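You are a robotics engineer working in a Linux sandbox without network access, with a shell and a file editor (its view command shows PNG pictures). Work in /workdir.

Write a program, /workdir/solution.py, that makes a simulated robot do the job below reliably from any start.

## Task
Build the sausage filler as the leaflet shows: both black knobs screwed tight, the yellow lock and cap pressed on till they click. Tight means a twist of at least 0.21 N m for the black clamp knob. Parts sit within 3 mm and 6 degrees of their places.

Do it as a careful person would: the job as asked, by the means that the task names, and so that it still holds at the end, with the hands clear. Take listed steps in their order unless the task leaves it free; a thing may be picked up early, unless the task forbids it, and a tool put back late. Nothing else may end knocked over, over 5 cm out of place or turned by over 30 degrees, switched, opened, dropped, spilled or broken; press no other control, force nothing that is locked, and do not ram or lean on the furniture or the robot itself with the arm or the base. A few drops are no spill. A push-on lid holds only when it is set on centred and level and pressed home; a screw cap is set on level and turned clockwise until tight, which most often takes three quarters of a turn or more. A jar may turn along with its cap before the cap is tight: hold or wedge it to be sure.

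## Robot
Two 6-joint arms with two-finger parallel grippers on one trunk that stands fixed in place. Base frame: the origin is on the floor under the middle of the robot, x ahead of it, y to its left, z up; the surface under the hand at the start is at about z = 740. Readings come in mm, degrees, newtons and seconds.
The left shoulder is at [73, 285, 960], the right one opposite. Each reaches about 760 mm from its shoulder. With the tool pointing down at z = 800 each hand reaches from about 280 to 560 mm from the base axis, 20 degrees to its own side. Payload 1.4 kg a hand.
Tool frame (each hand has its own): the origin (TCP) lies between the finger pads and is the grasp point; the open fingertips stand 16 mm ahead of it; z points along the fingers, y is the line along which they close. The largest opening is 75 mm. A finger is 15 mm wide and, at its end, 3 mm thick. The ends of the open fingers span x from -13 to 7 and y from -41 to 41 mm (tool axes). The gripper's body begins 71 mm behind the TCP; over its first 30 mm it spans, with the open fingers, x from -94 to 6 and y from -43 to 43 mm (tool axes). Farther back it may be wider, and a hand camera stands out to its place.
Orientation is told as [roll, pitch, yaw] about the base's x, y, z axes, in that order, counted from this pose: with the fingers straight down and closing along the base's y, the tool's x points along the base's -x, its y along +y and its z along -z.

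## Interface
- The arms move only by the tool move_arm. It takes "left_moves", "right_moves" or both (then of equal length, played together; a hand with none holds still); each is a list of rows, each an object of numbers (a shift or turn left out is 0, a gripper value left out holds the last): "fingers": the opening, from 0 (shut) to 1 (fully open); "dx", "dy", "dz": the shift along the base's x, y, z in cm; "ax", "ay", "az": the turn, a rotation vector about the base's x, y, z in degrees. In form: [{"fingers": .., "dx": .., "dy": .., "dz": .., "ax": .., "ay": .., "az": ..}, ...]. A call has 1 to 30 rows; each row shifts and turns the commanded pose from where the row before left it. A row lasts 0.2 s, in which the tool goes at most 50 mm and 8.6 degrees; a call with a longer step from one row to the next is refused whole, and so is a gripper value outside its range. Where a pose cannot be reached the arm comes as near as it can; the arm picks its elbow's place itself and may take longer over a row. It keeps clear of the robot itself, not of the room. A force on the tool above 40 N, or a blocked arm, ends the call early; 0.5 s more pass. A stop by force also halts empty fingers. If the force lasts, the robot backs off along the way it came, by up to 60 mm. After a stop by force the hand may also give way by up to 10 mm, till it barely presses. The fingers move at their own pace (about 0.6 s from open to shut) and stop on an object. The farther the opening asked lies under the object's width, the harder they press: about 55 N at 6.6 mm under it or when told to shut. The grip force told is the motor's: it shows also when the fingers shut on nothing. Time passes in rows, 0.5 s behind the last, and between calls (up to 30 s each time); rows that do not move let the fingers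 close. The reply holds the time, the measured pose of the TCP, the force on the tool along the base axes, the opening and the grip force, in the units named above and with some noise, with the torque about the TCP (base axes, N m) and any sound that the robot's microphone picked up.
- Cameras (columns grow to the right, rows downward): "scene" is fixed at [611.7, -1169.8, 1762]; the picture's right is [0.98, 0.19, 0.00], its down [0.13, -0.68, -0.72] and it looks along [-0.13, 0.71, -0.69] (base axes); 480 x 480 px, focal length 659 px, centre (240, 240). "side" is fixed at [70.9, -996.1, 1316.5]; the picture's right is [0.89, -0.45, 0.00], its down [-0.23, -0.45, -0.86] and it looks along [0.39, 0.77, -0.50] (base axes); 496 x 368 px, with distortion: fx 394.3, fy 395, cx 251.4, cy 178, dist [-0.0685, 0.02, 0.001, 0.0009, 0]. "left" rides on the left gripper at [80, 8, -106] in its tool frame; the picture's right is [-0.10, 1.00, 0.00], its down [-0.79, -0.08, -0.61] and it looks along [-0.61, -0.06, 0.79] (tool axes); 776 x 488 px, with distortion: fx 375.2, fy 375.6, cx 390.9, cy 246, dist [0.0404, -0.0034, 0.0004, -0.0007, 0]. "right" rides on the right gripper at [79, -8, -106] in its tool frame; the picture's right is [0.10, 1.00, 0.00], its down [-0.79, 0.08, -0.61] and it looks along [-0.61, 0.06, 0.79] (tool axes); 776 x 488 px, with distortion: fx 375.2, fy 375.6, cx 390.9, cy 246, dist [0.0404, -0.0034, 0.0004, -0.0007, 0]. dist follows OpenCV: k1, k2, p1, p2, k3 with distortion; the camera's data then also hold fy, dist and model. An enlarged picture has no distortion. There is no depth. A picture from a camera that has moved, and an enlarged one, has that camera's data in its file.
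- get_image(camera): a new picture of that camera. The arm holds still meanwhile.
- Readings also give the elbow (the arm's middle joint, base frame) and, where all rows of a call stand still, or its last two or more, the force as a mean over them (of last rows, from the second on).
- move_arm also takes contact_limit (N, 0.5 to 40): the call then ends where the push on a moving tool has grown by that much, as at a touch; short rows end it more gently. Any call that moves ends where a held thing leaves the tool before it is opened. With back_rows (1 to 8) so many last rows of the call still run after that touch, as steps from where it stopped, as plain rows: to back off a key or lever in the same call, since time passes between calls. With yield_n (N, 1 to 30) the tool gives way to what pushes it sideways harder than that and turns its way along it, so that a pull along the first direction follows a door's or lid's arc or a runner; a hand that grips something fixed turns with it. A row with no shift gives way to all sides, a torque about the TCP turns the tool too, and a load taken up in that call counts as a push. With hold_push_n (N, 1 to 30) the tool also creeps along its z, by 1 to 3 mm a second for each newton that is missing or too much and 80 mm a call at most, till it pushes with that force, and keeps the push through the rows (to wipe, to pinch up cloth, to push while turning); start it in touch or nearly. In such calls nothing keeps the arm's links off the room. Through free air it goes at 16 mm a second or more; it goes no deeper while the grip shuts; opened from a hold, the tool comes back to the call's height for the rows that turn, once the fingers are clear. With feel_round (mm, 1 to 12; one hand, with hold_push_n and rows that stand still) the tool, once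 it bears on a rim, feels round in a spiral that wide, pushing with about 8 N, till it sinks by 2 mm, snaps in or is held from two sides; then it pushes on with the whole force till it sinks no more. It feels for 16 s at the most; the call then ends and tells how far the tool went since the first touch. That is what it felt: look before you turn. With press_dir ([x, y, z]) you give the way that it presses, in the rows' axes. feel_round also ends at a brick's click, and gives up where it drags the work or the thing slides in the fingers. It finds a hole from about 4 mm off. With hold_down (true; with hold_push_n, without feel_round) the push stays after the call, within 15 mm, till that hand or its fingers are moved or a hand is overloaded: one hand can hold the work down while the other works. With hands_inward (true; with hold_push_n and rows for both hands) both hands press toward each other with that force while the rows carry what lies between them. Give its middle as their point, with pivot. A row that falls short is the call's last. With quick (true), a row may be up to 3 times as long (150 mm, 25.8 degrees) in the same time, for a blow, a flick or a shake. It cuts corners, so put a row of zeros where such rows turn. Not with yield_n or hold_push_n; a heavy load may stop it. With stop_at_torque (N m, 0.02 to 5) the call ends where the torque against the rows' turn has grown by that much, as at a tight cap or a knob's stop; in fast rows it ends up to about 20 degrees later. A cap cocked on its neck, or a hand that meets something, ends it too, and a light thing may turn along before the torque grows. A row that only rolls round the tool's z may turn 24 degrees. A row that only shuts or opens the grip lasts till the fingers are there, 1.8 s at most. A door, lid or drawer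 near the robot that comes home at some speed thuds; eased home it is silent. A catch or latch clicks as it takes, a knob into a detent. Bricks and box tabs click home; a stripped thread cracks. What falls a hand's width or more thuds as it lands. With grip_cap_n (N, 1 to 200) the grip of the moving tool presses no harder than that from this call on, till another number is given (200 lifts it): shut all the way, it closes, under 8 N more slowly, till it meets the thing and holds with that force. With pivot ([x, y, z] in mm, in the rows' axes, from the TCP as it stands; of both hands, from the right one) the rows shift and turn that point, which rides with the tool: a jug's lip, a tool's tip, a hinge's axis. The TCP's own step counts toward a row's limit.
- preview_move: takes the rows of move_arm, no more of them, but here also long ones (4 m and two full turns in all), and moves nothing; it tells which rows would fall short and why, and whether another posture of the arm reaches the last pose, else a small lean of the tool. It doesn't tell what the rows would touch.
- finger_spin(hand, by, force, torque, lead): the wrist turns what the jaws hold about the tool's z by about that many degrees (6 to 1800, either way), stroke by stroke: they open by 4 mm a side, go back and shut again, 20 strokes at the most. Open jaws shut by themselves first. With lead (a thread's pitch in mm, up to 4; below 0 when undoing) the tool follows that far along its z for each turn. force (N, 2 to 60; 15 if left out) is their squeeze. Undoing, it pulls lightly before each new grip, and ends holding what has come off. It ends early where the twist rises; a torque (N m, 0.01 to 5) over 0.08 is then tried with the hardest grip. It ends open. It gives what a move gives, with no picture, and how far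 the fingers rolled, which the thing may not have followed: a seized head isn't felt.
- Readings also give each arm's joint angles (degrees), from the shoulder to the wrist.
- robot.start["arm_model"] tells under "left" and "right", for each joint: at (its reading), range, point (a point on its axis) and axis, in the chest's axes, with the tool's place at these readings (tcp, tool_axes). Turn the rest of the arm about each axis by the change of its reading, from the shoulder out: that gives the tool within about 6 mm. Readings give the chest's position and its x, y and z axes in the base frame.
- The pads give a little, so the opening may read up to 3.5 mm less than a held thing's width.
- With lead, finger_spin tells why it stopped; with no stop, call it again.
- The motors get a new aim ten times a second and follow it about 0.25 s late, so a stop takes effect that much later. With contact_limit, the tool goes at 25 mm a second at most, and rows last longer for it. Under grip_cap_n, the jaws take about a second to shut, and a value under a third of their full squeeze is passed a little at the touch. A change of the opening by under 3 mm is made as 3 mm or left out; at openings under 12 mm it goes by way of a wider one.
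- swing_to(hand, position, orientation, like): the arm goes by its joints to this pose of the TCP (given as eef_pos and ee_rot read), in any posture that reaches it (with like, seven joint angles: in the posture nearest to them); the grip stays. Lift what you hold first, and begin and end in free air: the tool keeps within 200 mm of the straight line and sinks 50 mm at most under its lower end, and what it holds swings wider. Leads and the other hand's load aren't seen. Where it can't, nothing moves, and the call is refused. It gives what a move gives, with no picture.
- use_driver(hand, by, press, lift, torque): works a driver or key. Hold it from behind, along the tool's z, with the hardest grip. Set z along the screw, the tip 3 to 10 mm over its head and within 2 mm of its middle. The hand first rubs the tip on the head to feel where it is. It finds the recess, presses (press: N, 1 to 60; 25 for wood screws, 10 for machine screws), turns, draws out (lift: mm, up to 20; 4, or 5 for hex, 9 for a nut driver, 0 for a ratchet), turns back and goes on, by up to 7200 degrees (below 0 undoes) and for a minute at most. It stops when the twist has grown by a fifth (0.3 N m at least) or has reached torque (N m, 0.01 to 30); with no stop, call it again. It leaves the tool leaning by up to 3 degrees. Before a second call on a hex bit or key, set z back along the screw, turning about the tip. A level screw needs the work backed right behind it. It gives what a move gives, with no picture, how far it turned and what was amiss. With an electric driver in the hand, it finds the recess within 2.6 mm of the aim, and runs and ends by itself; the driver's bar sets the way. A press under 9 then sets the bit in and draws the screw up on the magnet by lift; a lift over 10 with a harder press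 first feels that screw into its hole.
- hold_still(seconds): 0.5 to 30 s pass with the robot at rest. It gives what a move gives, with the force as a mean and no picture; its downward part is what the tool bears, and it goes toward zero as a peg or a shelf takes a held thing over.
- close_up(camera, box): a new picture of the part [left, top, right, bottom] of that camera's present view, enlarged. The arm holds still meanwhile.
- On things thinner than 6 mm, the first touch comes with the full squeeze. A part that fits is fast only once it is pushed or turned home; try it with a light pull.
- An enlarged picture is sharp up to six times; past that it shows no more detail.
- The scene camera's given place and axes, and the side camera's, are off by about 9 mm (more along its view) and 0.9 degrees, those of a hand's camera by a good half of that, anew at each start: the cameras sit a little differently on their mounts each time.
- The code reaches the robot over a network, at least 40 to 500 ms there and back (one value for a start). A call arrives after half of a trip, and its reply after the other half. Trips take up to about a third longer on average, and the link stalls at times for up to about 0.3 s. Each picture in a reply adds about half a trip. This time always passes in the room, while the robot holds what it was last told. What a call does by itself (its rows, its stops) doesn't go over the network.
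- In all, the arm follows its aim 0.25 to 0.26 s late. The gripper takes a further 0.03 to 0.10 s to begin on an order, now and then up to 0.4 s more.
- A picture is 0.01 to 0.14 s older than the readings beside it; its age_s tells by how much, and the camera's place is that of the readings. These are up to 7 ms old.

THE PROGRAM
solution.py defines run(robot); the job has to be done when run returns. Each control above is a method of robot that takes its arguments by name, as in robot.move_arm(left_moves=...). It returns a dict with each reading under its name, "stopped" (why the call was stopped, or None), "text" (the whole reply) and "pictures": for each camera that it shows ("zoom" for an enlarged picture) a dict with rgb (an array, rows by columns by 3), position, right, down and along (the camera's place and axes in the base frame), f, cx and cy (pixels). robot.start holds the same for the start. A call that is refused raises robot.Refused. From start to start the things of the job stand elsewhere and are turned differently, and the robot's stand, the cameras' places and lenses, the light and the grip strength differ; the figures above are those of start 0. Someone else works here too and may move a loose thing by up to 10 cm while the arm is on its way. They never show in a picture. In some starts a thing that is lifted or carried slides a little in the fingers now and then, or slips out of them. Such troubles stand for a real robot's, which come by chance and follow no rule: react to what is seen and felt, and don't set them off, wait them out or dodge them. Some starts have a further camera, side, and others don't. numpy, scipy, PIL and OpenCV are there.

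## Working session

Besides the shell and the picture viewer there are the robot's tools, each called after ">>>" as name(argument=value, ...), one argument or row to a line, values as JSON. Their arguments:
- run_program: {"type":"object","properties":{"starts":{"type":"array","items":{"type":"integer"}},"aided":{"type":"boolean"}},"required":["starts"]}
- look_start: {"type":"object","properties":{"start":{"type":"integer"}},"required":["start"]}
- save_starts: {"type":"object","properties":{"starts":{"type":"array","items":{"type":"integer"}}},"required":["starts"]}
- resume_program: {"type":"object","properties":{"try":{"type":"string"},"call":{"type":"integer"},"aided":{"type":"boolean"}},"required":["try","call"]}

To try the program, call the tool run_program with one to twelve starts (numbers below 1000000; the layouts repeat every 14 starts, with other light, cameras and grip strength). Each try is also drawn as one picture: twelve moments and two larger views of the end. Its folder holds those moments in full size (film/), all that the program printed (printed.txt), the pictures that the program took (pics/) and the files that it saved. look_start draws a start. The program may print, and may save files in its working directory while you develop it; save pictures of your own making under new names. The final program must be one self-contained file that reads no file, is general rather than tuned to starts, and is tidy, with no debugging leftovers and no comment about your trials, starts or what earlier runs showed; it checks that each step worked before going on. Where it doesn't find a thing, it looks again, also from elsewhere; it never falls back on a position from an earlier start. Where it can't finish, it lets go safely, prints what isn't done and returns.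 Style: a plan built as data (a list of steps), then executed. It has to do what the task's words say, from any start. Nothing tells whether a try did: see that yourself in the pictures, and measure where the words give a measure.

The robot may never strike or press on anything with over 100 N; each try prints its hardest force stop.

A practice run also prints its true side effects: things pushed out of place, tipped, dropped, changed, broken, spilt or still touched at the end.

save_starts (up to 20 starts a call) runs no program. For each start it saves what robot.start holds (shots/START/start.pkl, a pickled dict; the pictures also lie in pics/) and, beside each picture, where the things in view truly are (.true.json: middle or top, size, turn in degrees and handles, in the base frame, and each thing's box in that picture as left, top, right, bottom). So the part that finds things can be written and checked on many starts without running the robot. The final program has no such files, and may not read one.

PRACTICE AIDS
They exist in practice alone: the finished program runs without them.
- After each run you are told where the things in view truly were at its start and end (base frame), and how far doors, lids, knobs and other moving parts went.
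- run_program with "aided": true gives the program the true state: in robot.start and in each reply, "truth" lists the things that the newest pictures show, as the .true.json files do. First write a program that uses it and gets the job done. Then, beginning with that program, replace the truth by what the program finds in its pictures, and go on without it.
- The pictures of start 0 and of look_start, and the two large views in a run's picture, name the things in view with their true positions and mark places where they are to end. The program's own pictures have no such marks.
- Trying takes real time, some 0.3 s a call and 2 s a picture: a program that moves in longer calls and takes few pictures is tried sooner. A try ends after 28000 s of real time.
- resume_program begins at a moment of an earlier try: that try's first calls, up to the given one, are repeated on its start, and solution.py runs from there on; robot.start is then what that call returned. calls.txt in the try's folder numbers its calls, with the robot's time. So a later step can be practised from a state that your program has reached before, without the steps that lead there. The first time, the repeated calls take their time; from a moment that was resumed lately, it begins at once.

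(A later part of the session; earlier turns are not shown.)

```bash
cd /workdir; cat src/m_skills.py
```

```text
# ---------------------------------------------------------------- looking closely

def refit(views, body, others, reach, guesses=(), level=False):
    """Corrects a body's pose, or one of some further guesses at it, that may be off by the reach.

    Gives the support of its edges, and their number.
    """
    view, tries = views[-1], []
    for guess in (body.at, *guesses):
        start = Body(body.shape, guess)
        ray = unit(start.middle - view.eye)
        for step in [np.zeros(3), *slide(view, start, others, reach)[:3]]:
            step = step - level * ray * step[2] * ray[2] / max(ray[2] ** 2, 0.3)
            trial = Body(body.shape, shift(*step) @ guess, body.slack)
            support, count = fit(views, [trial], others, (3, 1.5, 0.7, 0.5))[0]
            tries.append((support * count / (count + 12) - 0.006 * norm(trial.middle - body.middle), support, count, trial.at))
    _, support, count, body.at = max(tries, key=lambda item: item[0])
    return support, count


def refit_work(view, work, others, reach, least=0.55):
    """Corrects the pose of the work if a view gives it at least that much support; a poor fit is tried farther off."""
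    moved, ray = copy.copy(work), unit(work.middle - view.eye)
    support, count = refit([view], moved, others, reach)
    if support < 0.68 and count > 100:
        guesses = [shift(*away * ray) @ at for at in (work.at, moved.at) for away in (-10, 10)]
        support, count = refit([view], moved, others, 22, [work.at, *guesses])
    if support > least and count > 100:
        work.at = moved.at
    return work.at is moved.at


def reconciled(part, seen, own, other):
    """Shifts of the work, each with a pose of the part, that may square two cameras' views of it.

    The other camera has seen it elsewhere. Each is least sure along its own line of sight.
    """
    step = seen.middle - part.middle
    at = shift(*-step) @ seen.at if norm(between(part.at, seen.at)[3:5]) > 2.5 else part.at
    across, aside = (way - other * (way @ other) for way in (step, own))
    found = [0 * step]
    for gap in (own * (across @ aside) / (aside @ aside + 0.05), step, across, across - 3.5 * other, across + 3.5 * other):
        if all(norm(gap - old) > 1.5 for old in found):
            found.append(gap)
    return [(-gap, at) for gap in found] + [(0 * step, shift(*step) @ at)] * (norm(step) > 1.5)


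def seen_from_afar(views, arm, part, former, others):
    """Where the other hand's views may show a part by the work.

    If it does not fit well nearby, it is also sought farther off, as it stood before the last look, slid and leaning.
    """
    swings = arm.tool @ PIVOTS @ inverse(arm.tool) if part is arm.held and part.shape.reach > 40 else PIVOTS[:0]
    near, far = (Body(part.shape, part.at, (2, 2, 2, 1, 1, 1)) for _ in range(2))
    if refit(views, near, others, 9, swings @ part.at)[0] > 0.7:
        return [near]
    slid = [at @ shift(x) for x in (-16, 16) for at in swings @ part.at if part.kind is BRIDGE]
    refit(views, far, others, 26, [former, *swings @ former, *swings @ part.at, *slid, *part.at @ slanting(6)])
    return [near, far][:1 + (norm(between(near.at, far.at)[:5]) > 2)]


def other_stances(view, part, others, reach):
    """Fits of a part to a view as if it lay slanting or tipped otherwise: the support of its edges, their number, its pose."""
    if part.kind.slants:
        body = Body(part.shape, part.at, (5, 5, 5, 6, 6, 8))
        refit([view], body, others, reach, part.at @ part.kind.slants)
        yield *refit([view], body, others, 5, body.at @ slanting(4)[1::2]), body.at
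    mask = hue_mask(view, part.kind.hue).astype(np.uint8)
    for angle in (0, *part.kind.falls) if part.kind.small and part.kind.falls else ():
        stances = on_side(part.kind, angle)
        found = max(angle, lean(part.at)) > 4 and scan(view, part.shape, mask, stances, part.middle[:2], reach + 12, 1)
        if found:
            body = Body(part.shape, found[0][1], (3, 3, 1.5, *[5 if angle % 90 else 0.06] * 2, 8))
            yield *refit([view], body, others, 3, [at for _, at in found[1:4]], True), body.at


def tell_ends(view, part, others):
    """Turns a lying part end for end if the view shows that it lies that way."""
    shape, ray = part.kind.ends, part.middle - view.eye
    same, swapped = (Body(shape, part.at @ flip, (3, 3, 3, 0.06, 0.06, 4))
                     for flip in (np.eye(4), shift(z=sum(shape.walls[0][2:4])) @ turn("x", 180)))
    scores = [(support - 0.7) * count for body in (same, swapped)
              for support, count in fit([view], [body], others, (2.5, 1.2, 0.6, 0.5))]
    if scores[1] > scores[0]:
        part.stance = part.at = shift(*ray * (part.skin[:, 2].min() - swapped.skin[:, 2].min()) / ray[2]) @ swapped.at


def evidence(support, count, *_):
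    return (support - 0.5) * count


def borne_out(support, count):
    """Whether so much support of so many edges is more than chance would give."""
    return support > 0.33 + 12 / (count + 18)


def nearest_turn(kind, at, wanted):
    """Of the poses that look like this one, the one that is turned most like the wanted one."""
    if kind.symmetry is ROUND:
        return at @ turn("z", bearing((inverse(at) @ wanted)[:, 0]))
    return min(at @ kind.symmetry, key=lambda other: norm(between(other, wanted)[3:]))


def grips_well(arm, grip):
    return arm.opening > 1.5 and abs(arm.opening - grip.width + 1.5) < 4


def headway(part, grip):
    """How far a hand has to rise from a part to be clear of it."""
    return max(30, part.skin[:, 2].max() + 15 - (part.at @ grip.tool)[2, 3])


def sits_well(offset, step):
    """Whether a part that far from its seat lies on it, or only as far over it as a later push or turn will take it."""
    upright = norm(offset[3:5]) < (3 if step.drop else 5.5) and abs(offset[5]) * (step.kind is WHEEL) < 4.5
    return upright and norm(offset[:2]) < 5 and -3 < offset[2] < step.stop + 3


def box(body, margin):
    return carry(body.at, around(body.shape.middle, (body.shape.high - body.shape.low) / 2 + margin))


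# ---------------------------------------------------------------- the work

ATTEMPTS = 8
# How a part may swing about the pads that hold it.
PIVOTS = np.array([shift(z=10) @ turn("y", swing) @ shift(z=-10) for swing in (-10, -5, 5, 10)])
# The flange's way into its slot: x, y and height from the slot's mouth, its roll, and the force on it.
SIDLE = ((6, -2.8, 6, 8, None), (6, -2.8, -3, 8, (0, 0, -0.5)), (6, 1, -3, 8, (0, 2, -1)), (-5, 1, -5, 8, (-4, 1.5, -1)),
         (-3, 0.5, -11, 5, (-2.5, 0.5, -1.5)), (0, 0, -16, 0, (0, 0, -0.5)))


class Builder:
    """Does the steps of the plan."""

    def __init__(self, robot):
        self.rig, self.scene, self.watcher, self.move = Rig(robot), None, None, None
        self.arms, self.troubled = self.rig.arms, False
        self.troubles = Setback, robot.Refused, ValueError, cv2.error

    def do(self, step):
        """Does a step; after a setback it backs out, looks round and tries again. Tells whether it is done."""
        for attempt in range(ATTEMPTS):
            try:
                self.troubled = attempt > 0
                if self.troubled:
                    self.back_out()
                    self.look_round()
                getattr(self, step.action)(step)
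                return True
            except self.troubles as setback:
                print(f"Setback: {setback}.")
        return False

    def back_out(self):
        """Lifts both hands clear, puts back what they hold and brings them to rest."""
        for arm in self.arms:
            move = self.move if arm.held else None
            if move and not grips_well(arm, move.grip):
                arm.held = None
            self.rig.follow({arm: np.array([arm.joints] * 2)}, free=False)
            if not arm.held and arm.opening > 4:
                self.rig.fingers(arm, freed(move.grip) if move else arm.opening + 8)
            self.rise(arm, 130 if arm.held else np.clip(TABLE + 290 - arm.tool[2, 3], 0, 60))
        if any(arm.held for arm in self.arms):
            self.move.grip.cost += 1
            self.lay_down(replace(self.move, goal=self.move.source), self.move.grip.approach)
        self.rest()

    def rest(self, step=None):
        """Brings both hands up and away from the work."""
        arm = self.rig.other(self.watcher or self.arms[0])
        if self.scene:
            self.travel(arm, rest_posture(arm))

    def give_up(self):
        """Puts down what the hands hold and brings them clear, as far as that can be done."""
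        for _ in range(3):
            with contextlib.suppress(*self.troubles):
                return self.back_out()

    # ---- getting about

    def drive(self, arm, goal):
        """Brings an arm to these joint angles round all that is in its way. Tells whether there is such a way."""
        for margin, pace in ((16, 26 if arm.held else 34), (4, 14)):
            way = route(arm, goal, [*self.scene.obstacles(arm.held), Limb(self.rig.other(arm))], margin)
            if way and not self.rig.follow({arm: joined(*way)}, pace):
                raise Setback(f"the {arm.name} hand was stopped on its way")
            if way:
                self.rig.regain(arm)
                return True
        return False

    def retire(self, arm):
        return np.abs(arm.joints - rest_posture(arm)).max() < 5 or self.drive(arm, rest_posture(arm))

    def travel(self, arm, goal):
        """Brings an arm to these joint angles, the other one out of its way first."""
        other, self.watcher = self.rig.other(arm), None
        if not self.retire(other) and not (self.retire(arm) and self.retire(other)):
            raise Setback(f"there is no free way for the {other.name} hand")
        if np.abs(arm.joints - goal).max() > 0.5 and not self.drive(arm, goal):
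            if not (self.retire(arm) and self.drive(arm, goal)):
                raise Setback(f"there is no free way for the {arm.name} hand")

    def spread(self, arm, gap):
        """Sets the gap of the empty fingers, after drawing back if they lack the room."""
        if abs(gap - arm.opening) > 3:
            if min(clearance(arm, arm.joints, opening, self.scene.obstacles())[0]
                   for opening in np.linspace(arm.opening, gap, 8)) < 8:
                self.travel(arm, rest_posture(arm))
            self.rig.fingers(arm, gap)

    def glide(self, arm, tool, pace=10.0, **options):
        """Moves the tool along a straight line. Tells whether the move ran to its end."""
        return self.rig.follow({arm: arm.reach(straight(arm.tool, tool))}, pace, **options)

    def rise(self, arm, height, pace=10.0):
        """Moves the tool straight up, or down, as far as the arm allows."""
        path = arm.solve(np.array([shift(z=z) @ arm.tool for z in np.linspace(0, height, int(abs(height) / 5) + 2)]))
        path = path[np.minimum.accumulate(headroom(path)) > min(headroom(path[0]) - 0.5, 1)]
        return len(path) < 2 or self.rig.follow({arm: path}, pace, free=False)

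    def settle(self, arm, tool, point, tolerance, tries=6, free=True):
        """Corrects the joints' stick and slip till a point of the tool would meet its goal by the shoulder's lift alone.

        The wrist, whose steps are the finest, stands in for the other joints where it can.
        """
        for _ in range(tries):
            rates, wanted = arm.rates(arm.joints, point), arm.reach(tool) - arm.joints
            for idle in ([0, 2, 5], [0, 2], [0], [2], []):
                moves = wanted.copy()
                moves[idle] = 0
                moves[[1, 3, 4]] += np.linalg.solve(rates[[1, 3, 4]].T, (wanted - moves) @ rates)
                twist = between(arm.tools(arm.joints + moves), tool)[3:]
                if norm(twist[:2]) < 1.2 and abs(twist[2]) < 0.8:
                    break
            moves[1] *= abs(moves[1] * rates[1, 2]) > 1.8
            if not moves[[0, 1, 2, 5]].any() and norm(moves @ rates) < tolerance:
                return
            if not self.rig.follow({arm: arm.joints + [0 * moves, moves]}, 5, free=free) or norm(arm.force) > 25:
                raise Setback(f"the {arm.name} hand meets something")

    def dipped(self, arm, joints, point, depth):
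        """The joints after the shoulder alone has lowered a point of the tool by that much."""
        return joints - (0, depth / arm.rates(joints, point)[1, 2], 0, 0, 0, 0)

    # ---- seeing

    def survey(self, step):
        """Learns the arms' errors and finds all things."""
        for arm in self.arms:
            if arm.opening < WIDEST - 3:
                self.rig.fingers(arm, WIDEST)
        measure_cameras(self.rig)
        shots = sweep(self.rig)
        scene = Scene(calibrate_on_base(self.rig, spot_base(shots)[:2, 3]))
        scene.take_in(shots)
        scene.map_boards(self.arms)
        self.scene = scene
        for _ in range(2):
            if any(map(scene.lacks, KINDS)):
                self.look_round()

    def look_round(self):
        """Finds the base and the loose parts anew."""
        scene = self.scene
        if scene:
            for arm in self.arms:
                self.spread(arm, 0)
            top = max(body.skin[:, 2].max() for body in (scene.base, *scene.parts))
            shots = sweep(self.rig, next(SWEEP_OFFSETS), top + 47)
            scene.move_base(spot_base(shots, scene.work() if scene.built else None))
            scene.take_in(shots)
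            scene.map_boards(self.arms)

    def overlook(self, arm):
        """Finds the base anew from above, near where it is taken to be."""
        middle = carry(self.scene.base.at, (0, 0, 50))
        choices = vantages(arm, middle, (280, 450), (-15, 35))
        choices = choices[arm.tools(choices)[:, 2, 3] > 1000]
        for goal in choices[np.argsort(strain(arm, choices))[:30:10]]:
            self.travel(arm, goal)
            view = self.rig.look(arm)
            support, camera = sight_base(view, middle[:2], self.scene.work())
            if support > 0.7:
                return self.scene.move_base(levelled(view.camera.at @ inverse(camera)))
        raise Setback("the base is not where it was")

    def sight(self, arm, part, reach):
        """Corrects a lying part's pose by a close view. Tells whether it is there."""
        view = self.rig.look(arm, box(part, reach))
        ray = unit(part.middle - view.eye)
        unsure = reach > 10 and ray[2] > -0.6 and part.kind is not PISTON
        guesses = [shift(*away * ray[:2]) @ part.at for away in (-14, -7, 7, 14) if unsure]
        if part.kind is LOCK and reach > 10:
            guesses += [at @ shift(z=20) @ turn("y", 180) for at in (part.at, *guesses)]
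        seen, others = Body(part.shape, part.at, (4, 4, 2, 0.06, 0.06, 8)), self.scene.bodies(part)
        support, count = refit([view], seen, others, reach, guesses, True)
        if (support < 0.7 or lean(part.at) > 3) if part.kind.slants else (support < 0.6 or reach > 10):
            other = max(other_stances(view, part, others, reach), key=lambda fitted: evidence(*fitted), default=(0, 0))
< truncated lines 305-577 >

    def tool_for(self, arm, seat, height):
        return self.scene.base.at @ shift(z=height) @ seat @ inverse(arm.grip)

    def offset(self, part, seat):
        """Where a part is from its seat, in the base's axes."""
        return between(seat, inverse(self.scene.base.at) @ part.at)

    def hover(self, arm, seat, entry, tolerance, free):
        """Holds a part just over an opening, such that the shoulder alone would lower it in."""
        mouth, point = arm.reach(self.tool_for(arm, seat, entry - 0.5)), arm.grip[:3, 3]
        self.settle(arm, arm.tools(self.dipped(arm, mouth, point, -4)), point, tolerance, 5 if free else 2, free)

    def dip(self, arm, seat, height):
        """Brings the held part to that height by the shoulder alone; the other joints stay stuck where they are."""
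        goal = self.dipped(arm, arm.joints, arm.grip[:3, 3], self.offset(arm.held, seat)[2] - height)
        self.rig.follow({arm: np.array([arm.joints, goal])}, 2, free=False)

    def sidle(self, arm, seat, entry, attempt):
        """Sets a corner of the nozzle's flange between the slot's lips, and slides it along the back wall till it drops in.

        Tells whether the hand has the room for that, from one side or the other.
        """
        axes, obstacles = self.scene.base.at[:3, :3], self.scene.obstacles(arm.held)
        first = np.sign((arm.shoulder - arm.held.middle) @ axes[:, 0]) * (-1) ** attempt
        for side in (first, -first):
            tools = [self.tool_for(arm, shift(side * x, y) @ seat @ turn("z", side * roll), entry + z) for x, y, z, roll, _ in SIDLE]
            joints = arm.solve(np.array(tools))
            if headroom(joints).min() > 1 and clearance(arm, joints, arm.opening, obstacles).min() > -4:
                self.glide(arm, tools[0], 4)
                self.settle(arm, tools[0], arm.grip[:3, 3], 1.0)
                for tool, (*_, push) in zip(tools[1:], SIDLE[1:]):
                    self.glide(arm, tool, 2, free=False, force=axes @ np.multiply(push, (side, 1, 1)))
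                return True
        return False

    def stir(self, arm, seat):
        """Leads the held part round in a small spiral while it bears lightly on a rim; the wheel is also turned to and fro."""
        ways = np.linspace(0.3, 1, 26)[:, None] * spins(9)[np.arange(26) % 9, :3, 0]
        ways[-1] = 0
        height, twist = self.offset(arm.held, seat)[2] - 1, 12 * (arm.held.kind is WHEEL)
        path = arm.reach(np.array([shift(*1.5 * way) @ self.tool_for(arm, seat @ turn("z", twist * way[0]), height) for way in ways]))
        self.rig.send({arm: arm.aims(path, 1.8 * ways - 2.5 * UP)}, 3)

    def engage(self, arm, seat, entry, depth, host, free):
        """Sets the held part into an opening that begins at the entry's height; tries anew where it lands on the rim.

        Gives the seat, moved to where the host has the opening.
        """
        part, spot, aim = arm.held, seat[:3, 3] + entry * UP, seat
        inside, play = (depth + 2.8, 9 if part.kind in (BARREL, PISTON) else 4) if depth < entry else (depth + 1.5, 1.3)
        for attempt in range(14):
            self.hover(arm, aim, entry, 2.0, free)
            if attempt % 4 == 3:
                self.watch(arm, spot, entry)
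            if not self.compare(arm, part, spot, host):
                self.watch(arm, spot, entry)
                if not self.compare(arm, part, spot, host, True):
                    raise Setback(f"the {part.kind.name} cannot be made out over the base")
            change = host.seat @ inverse(host.place) if host else np.eye(4)
            yaw = wrap(bearing(change[:, 0]) + 30 * (attempt // 3), 90)
            aim = nudged(seat, (*(carry(change, spot) - spot)[:2], 0, 0, 0, yaw * (part.kind is WHEEL)))
            if part.kind is not NOZZLE or not self.sidle(arm, aim, entry, attempt):
                scatter = CHANCE.normal(0, min(0.12 * attempt, 0.7) * (depth < entry), 2)
                self.hover(arm, shift(*scatter) @ aim, entry, 0.6, free)
                self.dip(arm, aim, depth)
                if self.offset(part, aim)[2] > inside and depth < entry:
                    self.stir(arm, aim)
                if self.offset(part, aim)[2] > inside:
                    self.dip(arm, aim, depth)
            offset = self.offset(part, aim)
            if offset[2] < inside and norm(offset[:2]) < play:
                return aim
            self.dip(arm, aim, entry + 5)
        raise Setback(f"the {part.kind.name} does not go in")

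    def lower(self, arm, seat, height):
        """Slides the engaged part down to that height, a short way at a time. Tells whether it got near."""
        push, offset = 0, self.offset(arm.held, seat)
        while offset[2] > height + 2 and push < 10:
            aside, before = self.scene.base.at[:3, :2] @ offset[:2], offset[2]
            self.glide(arm, shift(*aside / 2) @ self.tool_for(arm, seat, max(height, before - 14)), 5,
                       free=False, force=-push * UP)
            offset = self.offset(arm.held, seat)
            push += 3 * (offset[2] > before - 4)
        return offset[2] < height + 6

    def insert(self, arm, step, seat):
        """Lowers the held part onto its seat through the openings that it has yet to pass. Tells whether it got there."""
        def before(entry):
            return self.offset(arm.held, seat)[2] > entry - 3.5

        if before(step.entries[0]):
            self.compare(arm, arm.held, seat[:3, 3] + step.entries[0] * UP)
            self.glide(arm, self.tool_for(arm, seat, step.entries[0] + 4), 4)
        for entry, after, host in zip(step.entries, (*step.entries[1:], None), (*step.hosts, None, None)):
            floor = after + 3 if after else step.stop + step.drop
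            host = next((part for part in self.scene.built if part.kind is host), None)
            aim = self.engage(arm, seat, entry, max(entry - 6, floor), host, entry == step.entries[0]) if before(entry) else seat
            if not self.lower(arm, aim, floor):
                return False
        if step.kind is WHEEL:
            self.square_up(arm, seat, host)
        return True

    def square_up(self, arm, seat, piston):
        """Turns the wheel to and fro by its play on the spindle, so that both end square to the base."""
        for yaw in (6, -6, 0):
            self.glide(arm, self.tool_for(arm, seat @ turn("z", yaw), 1), 8, free=False)
        piston.seat = piston.place

    def left_at_work(self, step):
        """Looks whether a part that is missed, or was last seen there, lies at the step's seat. Gives it and a move for it."""
        scene, stage = self.scene, staged(step, self.scene.base.at)
        near = [part for part in scene.lying(step.kind) if scene.base.gaps(part.skin).min() < 60
                and part.middle[2] > TABLE + 25 and part.skin[:, 2].min() > TABLE + 8]
        if not self.troubled or not near and not scene.lacks(step.kind):
            return None
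        scene.parts = [part for part in scene.parts if part not in near]
        part = Part(step.kind, stage.seat)
        move = plan_move(self.arms, part, stage.seat, stage.rise, *[scene.obstacles()] * 2)
        if not move:
            return None
        arm, part.at = move.arm, move.goal
        move.grip.cost += 0.5
        self.spread(arm, freed(move.grip))
        self.travel(arm, arm.reach(shift(z=headway(part, move.grip)) @ move.goal @ move.grip.tool))
        self.watch(arm, step.seat[:3, 3] + step.entries[0] * UP, stage.rise)
        if not self.inspect(arm, part, [*(other.at for other in near), move.goal, shift(z=-step.release) @ move.goal]):
            return None
        if part.kind is RING:
            view = self.rig.look(arm)
            if judge(view, hue_mask(view, RING.hue), RING, part.at, [*arm.hand(), *scene.bodies()], 2.5)[0] < 0.4:
                return None
        part.stance = part.at
        scene.parts.append(part)
        return (part, move) if norm((part.at - move.goal)[:2, 3]) < 30 else None

    def bring(self, step):
        """Fetches a part and holds it over its seat. Gives it and its move."""
        move = self.fetch(step)
        arm, self.rig.clicked = move.arm, False
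        self.travel(arm, arm.reach(shift(z=step.entries[0] + 14 - step.release) @ move.goal @ inverse(arm.grip)))
        self.sight_held(arm, 8)
        self.watch(arm, step.seat[:3, 3] + step.entries[0] * UP, step.entries[0] + 14)
        return arm.held, move

    def fit_part(self, step):
        """Sets a part on its seat, and mends that as long as it does not sit well."""
        part, move = self.left_at_work(step) or self.bring(step)
        arm, top = move.arm, step.entries[0] + 14
        seat = nearest_turn(step.kind, step.seat, inverse(self.scene.base.at) @ move.goal)
        for _ in range(4):
            if arm.held and not self.insert(arm, step, seat):
                self.rise(arm, top - self.offset(part, seat)[2], 6)
                continue
            if arm.held:
                self.let_go(arm, move.grip, headway(part, move.grip))
            if not self.inspect(arm, part, [part.at, self.scene.base.at @ seat]):
                raise Setback(f"the {part.kind.name} is not to be seen on its seat")
            if part.kind is PISTON:
                self.sight_square(arm, part, 0.003)
            offset = self.offset(part, seat)
            if sits_well(offset, step):
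                part.place, part.seat = seat, nudged(seat, offset * (0, 0, step.stop > 0, 0, 0, part.kind is PISTON))
                return
            if step.kind is RING:
                arm = self.nudge(part, seat)
            else:
                wedged = norm(offset[:2]) < 8 and offset[2] < step.entries[0] - 10
                axis = (part.at @ inverse(self.scene.base.at @ seat))[:3, 2]
                self.glide(arm, shift(*headway(part, move.grip) * axis) @ part.at @ move.grip.tool, 6)
                self.grasp(arm, part, replace(move.grip, skew=None), 6 if wedged else top - offset[2])
        raise Setback(f"the {part.kind.name} does not sit well")

    def nudge(self, ring, seat):
        """Pushes a ring that hangs on the cup's ledge from within towards its low side. Gives the arm that did it."""
        way, floor = unit(ring.at[:3, 2] * (1, 1, 0)), carry(self.scene.base.at, seat[:3, 3])
        arm, tool = plan_press(self.arms, floor + 2 * UP + 6 * way, self.scene.obstacles(ring), 36)
        tool = shift(*-2 * UP - 6 * way) @ self.come_over(arm, tool, 36, 30)
        self.glide(arm, tool, 4, free=False, force=-1.5 * UP)
        self.glide(arm, shift(*(15 - 6 * abs(way @ tool[:3, 1])) * way) @ tool, 2, free=False, force=2 * way - 1.5 * UP)
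        self.glide(arm, tool, 3, free=False)
        self.rise(arm, 45)
        self.watch(arm, seat[:3, 3], 0)
        return arm

    def inspect(self, arm, part, guesses):
        """Finds a part that was let go at the work, at one of these poses. Tells whether it was made out."""
        for again, k in itertools.product((False, True), range(len(guesses))):
            part.at = guesses[-1 - k]
            spot = carry(inverse(self.scene.base.at) @ part.at, part.shape.middle)
            if again and not k:
                self.watch(arm, spot, 0)
            if self.compare(arm, part, spot + part.shape.middle[2] * (part.kind is not NOZZLE) * UP, None, again):
                return True
        return False

    # ---- pressing and screwing

    def come_over(self, arm, tool, gap, height):
        """Brings the empty hand to that height over a pose at the work. Gives that pose as the hand then sees it."""
        on_base = inverse(self.scene.base.at) @ tool
        self.spread(arm, gap)
        self.travel(arm, arm.reach(shift(z=height) @ tool))
        self.sight_work(arm)
        return self.scene.base.at @ on_base

    def press(self, step):
        """Presses a part home with the shut fingertips, harder and harder till it clicks."""
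        part = self.scene.part_on(step.seat)
        arm, tool = plan_press(self.arms, carry(part.at, (0, 0, part.shape.high[2])), self.scene.obstacles(part))
        tool = self.come_over(arm, tool, 0, 15)
        self.settle(arm, shift(z=5) @ tool, np.array([0, 0, 16.0]), 1.0)
        self.glide(arm, shift(z=-1) @ tool, 2, free=False)
        home = shift(z=-self.offset(part, part.place)[2]) @ tool
        for force in (8, 15, 22, 29, 36, 44):
            if self.rig.clicked or not self.glide(arm, home, 2, rest=4, free=False, force=-force * UP):
                break
        self.glide(arm, arm.tool, rest=5, free=False)
        self.rise(arm, 25)
        if not self.rig.clicked:
            raise Setback(f"the {part.kind.name} has not clicked")
        part.seat = part.place

    def tighten(self, step):
        """Screws a knob down stroke by stroke till the twist shows that it is tight."""
        scene, rig, knob = self.scene, self.rig, self.scene.part_on(step.seat)
        arm, tools = plan_strokes(self.arms, scene.base.at @ knob.place, scene.obstacles(knob))
        middle = len(tools) // 2
        tools = self.come_over(arm, tools[middle], 46, 26) @ inverse(tools[middle]) @ tools
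        self.glide(arm, tools[middle], 6)

        def swing_to(last):
            first = np.argmin([norm(between(arm.tool, tool)) for tool in tools])
            passed = np.linspace(first, last, abs(last - first) + 1).astype(int)
            rig.follow({arm: np.vstack([arm.joints, arm.reach(tools[passed])])}, 48)

        for _ in range(13 * 72 // (len(tools) - 3)):
            swing_to(0)
            self.settle(arm, tools[0], np.array([0, 0, 10.0]), 1.5, 3)
            rig.fingers(arm, 0)
            if abs(arm.opening - 28.5) > 4:
                raise Setback("the fingers missed the knob")
            rig.follow({arm: arm.reach(tools[:3])}, 30, 1, free=False, force=-1.5 * UP)
            loose = arm.torque[2] < 0.3 and rig.follow({arm: arm.reach(tools[2:-3])}, 44, 1, free=False, force=-1.5 * UP,
                                                       stop_at_torque=0.22)
            tight = (not loose or arm.torque[2] > 0.3) and self.wring(arm, scene.base.at @ knob.place)
            self.glide(arm, arm.tool, free=False)
            rig.fingers(arm, 44)
            if tight:
                swing_to(middle)
                self.rise(arm, 26)
                knob.seat = knob.place
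                return
        raise Setback("the knob does not get tight")

    def wring(self, arm, axis):
        """Turns on a little about an upright axis. Tells whether the twist rose to that of a tight knob."""
        start, twists = inverse(axis) @ arm.tool, []
        for angle in np.arange(2, 15, 2):
            self.rig.send({arm: arm.aims(arm.reach([axis @ turn("z", -angle) @ start]))}, 3)
            twists.append(arm.torque[2])
            if min(twists[-2:]) > 0.42:
                break
        return np.sort(twists)[-2:].mean() > 0.33
```

```bash
cd /workdir; sed -n 300,580p src/m_skills.py
```

```text
            guesses += [at @ shift(z=20) @ turn("y", 180) for at in (part.at, *guesses)]
        seen, others = Body(part.shape, part.at, (4, 4, 2, 0.06, 0.06, 8)), self.scene.bodies(part)
        support, count = refit([view], seen, others, reach, guesses, True)
        if (support < 0.7 or lean(part.at) > 3) if part.kind.slants else (support < 0.6 or reach > 10):
            other = max(other_stances(view, part, others, reach), key=lambda fitted: evidence(*fitted), default=(0, 0))
            steady = np.abs(np.subtract((0, *part.kind.falls), lean(part.at))).min() < 5
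            if other[0] > max(0.6, support - 0.1) and evidence(*other) > steady * (1.15 * evidence(support, count) + 2):
                support, count = other[:2]
                part.stance = seen.at = nearest_turn(part.kind, other[2], part.at)
        found = borne_out(support, count)
        if found:
            part.at = seen.at
        if found and part.kind.ends and reach > 10:
            tell_ends(view, part, others)
        if found and part.kind is PISTON and not part.toppled:
            self.sight_square(arm, part)
        return found

    def make_sure(self, arm, part):
        """Makes sure that a part lies about where it is taken to be; a small one that does not will be sought afresh."""
        if not self.sight(arm, part, 16):
            if part.kind.small:
                self.scene.parts.remove(part)
            raise Setback(f"the {part.kind.name} is not where it was")

    def sight_square(self, arm, piston, trust=0.0):
        """Corrects the piston's turn by a close look at its spindle's square end; each degree of change costs the trust."""
        view = self.rig.look(arm, carry(piston.at, around((0, 0, 165), (12, 12, 18))))
        tries = []
        for spin in range(-45, 45, 15):
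            end = Body(SPINDLE_END, piston.at @ turn("z", spin), (8, 8, 3, 0.1, 0.1, 8))
            support, count = refit([view], end, arm.hand(), 5)
            change = bearing((inverse(piston.at) @ end.at)[:, 0])
            if support > 0.55 and count > 60:
                tries.append((support - trust * abs(change), change))
        piston.at = piston.at @ turn("z", max(tries, default=(0, 0))[1])

    def sight_held(self, arm, reach, view=None):
        """Corrects the held part's pose in the fingers. Tells whether it was made out."""
        view, back = copy.copy(view or self.rig.look(arm, box(arm.held, reach))), inverse(arm.tool)
        view.camera = Body(None, arm.mount)
        others = [Body(body.shape, back @ body.at) for body in (*arm.hand(), *self.scene.bodies(arm.held))]
        seen = Body(arm.held.shape, arm.grip, (1.5, 0.5, 1.5, 1, 3, 1))
        found = borne_out(*refit([view], seen, others, reach, PIVOTS @ arm.grip))
        if found:
            arm.hold(arm.held, arm.tool @ seen.at)
        return found

    def sight_work(self, arm):
        """Corrects the pose of the base and all that is built on it."""
        work = self.scene.work()
        if not refit_work(self.rig.look(arm), work, [*arm.hand(), *self.scene.loose], 10):
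            raise Setback("the base is not where it was")
        self.scene.move_base(work.at)

    def watch(self, arm, spot, sink):
        """Brings the other hand's camera to where it sees this hand's work, if there is such a place."""
        watcher = self.rig.other(arm)
        self.spread(watcher, 0)
        for post in watch_posts(watcher, arm, self.scene, carry(self.scene.base.at, spot), sink)[:4]:
            with contextlib.suppress(Setback):
                if self.drive(watcher, post):
                    self.watcher = watcher
                    return

    def compare(self, arm, part, spot, host=None, lenient=False):
        """Looks at the work and at a part by it, most closely round a spot, and corrects both poses.

        A host is a built-in part whose seat is corrected too. Tells whether all was made out.
        """
        scene, rig = self.scene, self.rig
        close = around(carry(scene.base.at, spot), np.array([1, 1, 0.5]) * min(part.shape.reach + 8, 50))
        views, former = [rig.look(arm), rig.look(arm, close)], part.at
        if part is arm.held:
            self.sight_held(arm, 4, views[part.shape.reach < 50])
        work, seen = scene.work(part), Body(part.shape, part.at, (1, 1, 1, 1, 1, 1) if part is arm.held else (3, 3, 3, 3, 3, 4))
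        others = [*arm.hand(), *(body for body in scene.loose if body is not part)]
        refit_work(views[0], work, [seen, *others], 10)
        camera, starts = Body(None, np.eye(4)), [(np.zeros(3), seen.at)]
        if self.watcher:
            far = [rig.look(self.watcher, np.vstack([box(scene.base, 0), box(part, 0)])), rig.look(self.watcher, close)]
            moved = Body(work.shape, work.at, (5, 5, 5, 0.4, 0.4, 0.7))
            refit_work(far[0], moved, [seen, *others], 16, 0)
            camera = far[0].camera = far[1].camera = Body(None, work.at @ inverse(moved.at) @ far[0].camera.at)
            views, starts = views + far, []
            rays = [unit(close.mean(0) - view.eye) for view in views[::2]]
            for moved in seen_from_afar(far, arm, part, former, [work, *others]):
                starts += reconciled(seen, moved, *rays)
                if part is arm.held and norm(moved.middle - seen.middle) > 9:
                    slipped = Body(part.shape, moved.at, (3, 3, 3, 3, 3, 3))
                    refit(views[:1], slipped, [work, *others], 12, [shift(*away * rays[1]) @ moved.at for away in (-6, 6)])
                    starts += reconciled(slipped, moved, *rays)
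            camera.slack = 5, 5, 5, 0.4, 0.4, 0.4
        poses, tries = (work.at, camera.at), []
        for step, seen.at in starts:
            work.at, camera.at = shift(*step) @ poses
            supports = fit(views, [work, seen], others, (2.5, 1.2, 0.6))
            tries.append((sum(support * count / (count + 30) for support, count in supports), supports, work.at, seen.at, camera.at))
        _, supports, work.at, seen.at, camera.at = max(tries, key=lambda item: item[0])
        least = 0.42 - 0.04 * lenient if part.kind is PISTON else 0.56 if part is arm.held else 0.42 + 0.08 * part.kind.small
        if supports[0][0] < 0.58 - 0.06 * lenient or supports[1][0] < least or not all(borne_out(*some) for some in supports):
            return False
        if part is not arm.held and part.kind.small and part.kind.falls and all(
                coloured(view, hue_mask(view, part.kind.hue), part.kind, seen.at, [work, *others]) < 0.3 for view in views):
            return False
        if host:
            upright = work.at @ nudged(host.place, between(host.place, host.seat) * (0, 0, 0, 0, 0, 1))
            work.shape, moved = scene.work(host).shape, Body(host.shape, upright, (0.4, 0.4, 0.3, 0.2, 0.2, 1))
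            if borne_out(*fit(views, [work, seen, moved], others, (2, 1, 0.5))[2]):
                host.seat = inverse(work.at) @ moved.at
        scene.move_base(work.at)
        if part is arm.held:
            arm.hold(part, seen.at)
        else:
            part.at = nearest_turn(part.kind, seen.at, part.at)
        return True

    # ---- taking and setting down

    def take(self, part, move):
        """Picks a part up. Tells whether it lay as the move expects; if not, the move has to be planned anew."""
        arm, grip = move.arm, move.grip
        self.move, part.at, part.stance = move, move.source, move.source
        self.spread(arm, grip.opening)
        grip.cost += 1
        self.travel(arm, arm.reach(shift(z=HOVER) @ part.at @ grip.approach))
        grip.cost -= 1
        self.make_sure(arm, part)
        change = between(move.source, part.at)
        if norm(change[:3]) > 12 or norm(change[3:]) > 7:
            part.lay(part.at)
            return False
        grip.cost += 1
        self.glide(arm, shift(z=16) @ part.at @ grip.approach)
        self.sight(arm, part, 5)
        self.grasp(arm, part, grip, HOVER)
        grip.cost -= 1
        return True

    def grasp(self, arm, part, grip, height):
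        """Comes down on a part from just above it, shuts the fingers and lifts it by that height."""
        tool = part.at @ grip.approach
        self.settle(arm, shift(z=16) @ tool, np.zeros(3), 2.0, 2)
        self.glide(arm, tool, 6)
        self.settle(arm, tool, np.zeros(3), 2.2, 3)
        self.rig.fingers(arm, 0)
        if not grips_well(arm, grip):
            raise Setback(f"the fingers missed the {part.kind.name}")
        held = inverse(arm.tool) @ tool @ inverse(grip.tool)
        arm.hold(part, arm.tool @ nudged(held, between(held, inverse(grip.tool)) * (0, 1, 0, 1, 0, 1)))
        self.rise(arm, height)
        if not self.sight_held(arm, 6) or not grips_well(arm, grip):
            raise Setback(f"the {part.kind.name} is not in the fingers")

    def let_go(self, arm, grip, height):
        arm.held = None
        self.glide(arm, arm.tool, free=False)
        self.rig.fingers(arm, freed(grip))
        self.rise(arm, height)

    def lay_down(self, move, hold):
        """Sets the held part down at the move's goal, with the tool at that pose on it."""
        arm, part, self.move = move.arm, move.arm.held, move
        self.travel(arm, arm.reach(shift(z=HOVER) @ move.goal @ hold))
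        self.rise(arm, carry(move.goal, part.shape.skin)[:, 2].min() - 2 - part.skin[:, 2].min(), 6)
        self.let_go(arm, move.grip, HOVER)
        part.stance = move.goal
        part.lay(part.at)
        self.make_sure(arm, part)
        part.lay(part.at)

    def park(self, part, taken=False, step=None, depth=2):
        """Lays a part on a free spot outside the cells that are taken, other parts out of its way first."""
        scene, stage = self.scene, staged(step or last_fitting(part.kind), self.scene.site)
        for _ in range(4):
            others = [other for other in scene.loose if other is not part]
            move = plan_parking(self.arms, scene, part, taken | scene.bench(), scene.obstacles(), stage)
            if move and self.take(part, move):
                return self.lay_down(move, move.grip.tool)
            if not move:
                move = depth and plan_parking(self.arms, scene, part, taken | scene.bench(), scene.obstacles(*others), stage)
                if not move:
                    break
                blockers, needed = in_the_way(move, HOVER, others)
                for blocker in blockers:
                    self.park(blocker, taken | needed, depth=depth - 1)
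        raise Stuck(f"the {part.kind.name} cannot be moved")

    def uncover(self, kind):
        """Looks again for a part that has not been seen, then behind the larger loose parts."""
        covers = sorted(self.scene.loose, key=lambda part: -part.shape.reach)[:2]
        for cover in (None, *covers):
            if not self.scene.lying(kind):
                if cover in self.scene.loose:
                    self.park(cover, footprint(cover, 60))
                self.rest()
                self.look_round()
        if not self.scene.lying(kind):
            raise Setback(f"the {kind.name} is not to be seen")

    def fetch(self, step):
        """Takes a part for a step in such a way that it can be built in. Gives the move."""
        scene = self.scene

        def easiest(*ignored):
            moves = [(not part.toppled and plan_move(self.arms, part, stage.seat, stage.rise,
                                                     *[scene.obstacles(part, *ignored)] * 2), part)
                     for part in scene.lying(step.kind)]
            return min(moves, key=lambda item: item[0].cost if item[0] else np.inf)

        self.uncover(step.kind)
        for _ in range(10):
            stage = staged(step, scene.base.at)
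            move, part = easiest()
            if move and self.take(part, move):
                return move
            if not move:
                move, part = easiest(*scene.loose)
                others = [other for other in scene.loose if other is not part]
                blockers, needed = in_the_way(move, stage.rise, others) if move else ([], False)
                for blocker in blockers:
                    self.park(blocker, needed)
                if not blockers:
                    self.park(part, step=step)
        raise Setback(f"the {step.kind.name} cannot be taken")

    # ---- making room for the work

    def place_base(self, step):
        """Draws the base by its rods to where the hands can do all steps well, loose parts out of its way first."""
        scene, needs = self.scene, bench_needs()
        for pulls in (2, 2, 2, 1, 1):
            hitches = ((draw, plan_hitch(self.arms, draw, scene.obstacles(scene.base, *draw.in_the_way)))
                       for draw in plan_draws(self.arms, scene, needs, pulls))
            draw = next((draw for draw, hitch in hitches if hitch), None)
            if draw is None:
                break
            scene.planned = draw.goal
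            for part in draw.in_the_way:
                self.park(part, draw.swept)
            for part in crowded(self.arms, scene, scene.loose, draw.goal, 12):
                with contextlib.suppress(Stuck):
                    self.park(part, draw.swept)
            hitch = plan_hitch(self.arms, draw, scene.obstacles(scene.base))
            if hitch:
                self.pull(*hitch, draw)
        scene.planned = None

    def clear_bench(self, step):
        """Moves away the loose parts that the growing filler would shut in."""
        for part in crowded(self.arms, self.scene, self.scene.loose, self.scene.base.at, 4):
            with contextlib.suppress(Stuck):
                self.park(part)

    def pull(self, arm, tools, draw):
        """Holds a rod and leads it across the table, with more force where the hand stays behind."""
        self.spread(arm, 34)
        self.travel(arm, arm.reach(tools[0]))
        self.glide(arm, tools[1], 8)
        self.rig.fingers(arm, 0)
        if abs(arm.opening - 2 * ROD_RADIUS + 1) > 3.5:
            raise Setback("the fingers missed the rod")
        way, force, reached = unit((tools[-2] - tools[1])[:3, 3]), 8.0, arm.tool
        for tool in (*tools[2:-1], *[tools[-2]] * 4):
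            if (tools[-2] - arm.tool)[:3, 3] @ way < 4 or not self.glide(arm, tool, 7, free=False, force=force * way):
                break
            force, reached = np.clip(force + 0.25 * (tool - arm.tool)[:3, 3] @ way, 0, 20), arm.tool
        self.glide(arm, arm.tool, free=False)
        holds_rod = arm.opening > ROD_RADIUS
        self.rig.fingers(arm, 34)
        gaps = [((arm.tool if holds_rod else reached) - tool)[:2, 3] for tool in tools[1:-1]]
        self.scene.move_base(min(((norm(gap), shift(*gap) @ at) for gap, at in zip(gaps, draw.poses)), key=lambda item: item[0])[1])
        if holds_rod:
            self.glide(arm, arm.tool @ inverse(tools[-2]) @ tools[-1], 8)
        self.rise(arm, 120, 20)
        self.overlook(arm)

    # ---- fitting

    def tool_for(self, arm, seat, height):
        return self.scene.base.at @ shift(z=height) @ seat @ inverse(arm.grip)
```

```bash
cd /workdir; cat dev/plain.py; cat /tmp/r11.py; ls runs | tail -15; ls shots | tr '\n' ' '
```

```text
# rebuilds calibration and sweeps of a plain-build run from its pictures
exec(open('/workdir/dev/cases.py').read())
def calls_of(run): return [(int(l.split()[0]), l.split()[-1]) for l in open(run + '/calls.txt') if l[0].isdigit()]
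def sweeps_of(run):
    C = calls_of(run); s = ''.join({'move_arm': 'm', 'get_image': 'g', 'close_up': 'c'}.get(k, 's') for _, k in C); st = stems_of(run)
    out = []
    for m in re.finditer('(m+gg){7,}', s):
        g = [C[k][0] for k in range(*m.span()) if s[k] == 'g'][-14:]
        out.append((g[0], [st[c] for c in g]))
    return out
def shots_from(arms, stems):
    shots = []
    for k, f in enumerate(stems):
        p = loadpic(f); arm = arms[k % 2]; arm.held = None; arm.locate(camera_pose(p) @ inverse(arm.told_mount), True); shots.append((arm, arm.sensed, p))
    return shots
def rebuild(name):
    run = '/workdir/runs/' + name; cache = '/tmp/plain_%s.pkl' % name
    if os.path.exists(cache): return undump(cache)
    start = pickle.load(open('/workdir/shots/%s/start.pkl' % name.split('start')[1], 'rb')); arms = [Arm(n, start) for n in ('left', 'right')]
    st = stems_of(run); calls = sorted(st); first, stems = sweeps_of(run)[0]
    early = [st[c] for c in calls if c < first]
    for k, arm in enumerate(arms): fit_mount(arm, [loadpic(f) for f in early[k::2]]); arm.opening = 0.0
    shots = shots_from(arms, stems); spot = spot_base(shots)[:2, 3]; sightings = []; good = {a: 0 for a in arms}
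    for c in [c for c in calls if c > first][14:]:
        p = loadpic(st[c]); best = None
        arm = arms[good[arms[0]] >= 4 or (good[arms[1]] > 0)]
        for a in (arm, arms[1]):
            q = solve(a.side, camera_pose(p) @ inverse(a.told_mount))
            if np.isfinite(q).all() and np.abs(between(chain(a.side, q)[0] @ a.told_mount, camera_pose(p))).max() < .5 and headroom(q) > 5: arm = a; break
        arm.locate(camera_pose(p) @ inverse(arm.told_mount), True); support, camera = sight_base(arm.view(p), spot)
        if support > 0.74: sightings.append((arm, arm.sensed, camera)); good[arm] += 1
        if good[arms[1]] >= 4 or len(sightings) >= 8 or c > first + 60: break
    base = calibrate(arms, sightings); dump((arms, base), cache); return arms, base
exec(open('/workdir/dev/plain.py').read())
def lone(run,after):
    st=stems_of(run); sw={s for _,S in sweeps_of(run) for s in S}
    return [(c,s) for c,s in sorted(st.items()) if c>after and s not in sw]
def tile(c,s,w=485):
    p=loadpic(s); im=np.ascontiguousarray(cv2.resize(p['rgb'],(w,int(w*.629)))[::-1,::-1]); cv2.putText(im,'%d'%c,(4,20),0,.7,(0,255,0),2); return im
ims=[]
for n in (95,102):
    run='/workdir/runs/057_start%d'%n; L=lone(run,900)[-10:]; print(n,[(c,s.split('/')[-1],np.round(loadpic(s)['position']).tolist()) for c,s in L]); ims+=[tile(*L[k]) for k in (1,2,3,6)]
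sheet(ims,4,'/tmp/m.png'); ims=[]
run='/workdir/runs/057_start100'; L=lone(run,380); print([c for c,s in L]); sheet([tile(*l,388) for l in L[-20:]],4,'/tmp/m2.png')
run='/workdir/runs/057_start103'; L=lone(run,600); print([c for c,s in L]); sheet([tile(*l,310) for l in L[-35:]],5,'/tmp/m3.png')
056_start78
056_start80
056_start83
057_start100
057_start101
057_start102
057_start103
057_start104
057_start105
057_start94
057_start95
057_start96
057_start97
057_start98
057_start99
0 1 10 11 12 13 2 20 3 4 5 6 7 75 8 82 83 84 85 86 87 88 89 9 90 91 92 93 
```

>>> save_starts(
  starts=[95,97,100,102,103],
)

```text
shots/95: start.pkl, pics/000_scene.true.json, pics/000_right.true.json, pics/000_left.true.json, pics/000_side.true.json
shots/97: start.pkl, pics/000_scene.true.json, pics/000_right.true.json, pics/000_left.true.json, pics/000_side.true.json
shots/100: start.pkl, pics/000_scene.true.json, pics/000_right.true.json, pics/000_left.true.json, pics/000_side.true.json
shots/102: start.pkl, pics/000_scene.true.json, pics/000_right.true.json, pics/000_left.true.json, pics/000_side.true.json
shots/103: start.pkl, pics/000_scene.true.json, pics/000_right.true.json, pics/000_left.true.json, pics/000_side.true.json
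```

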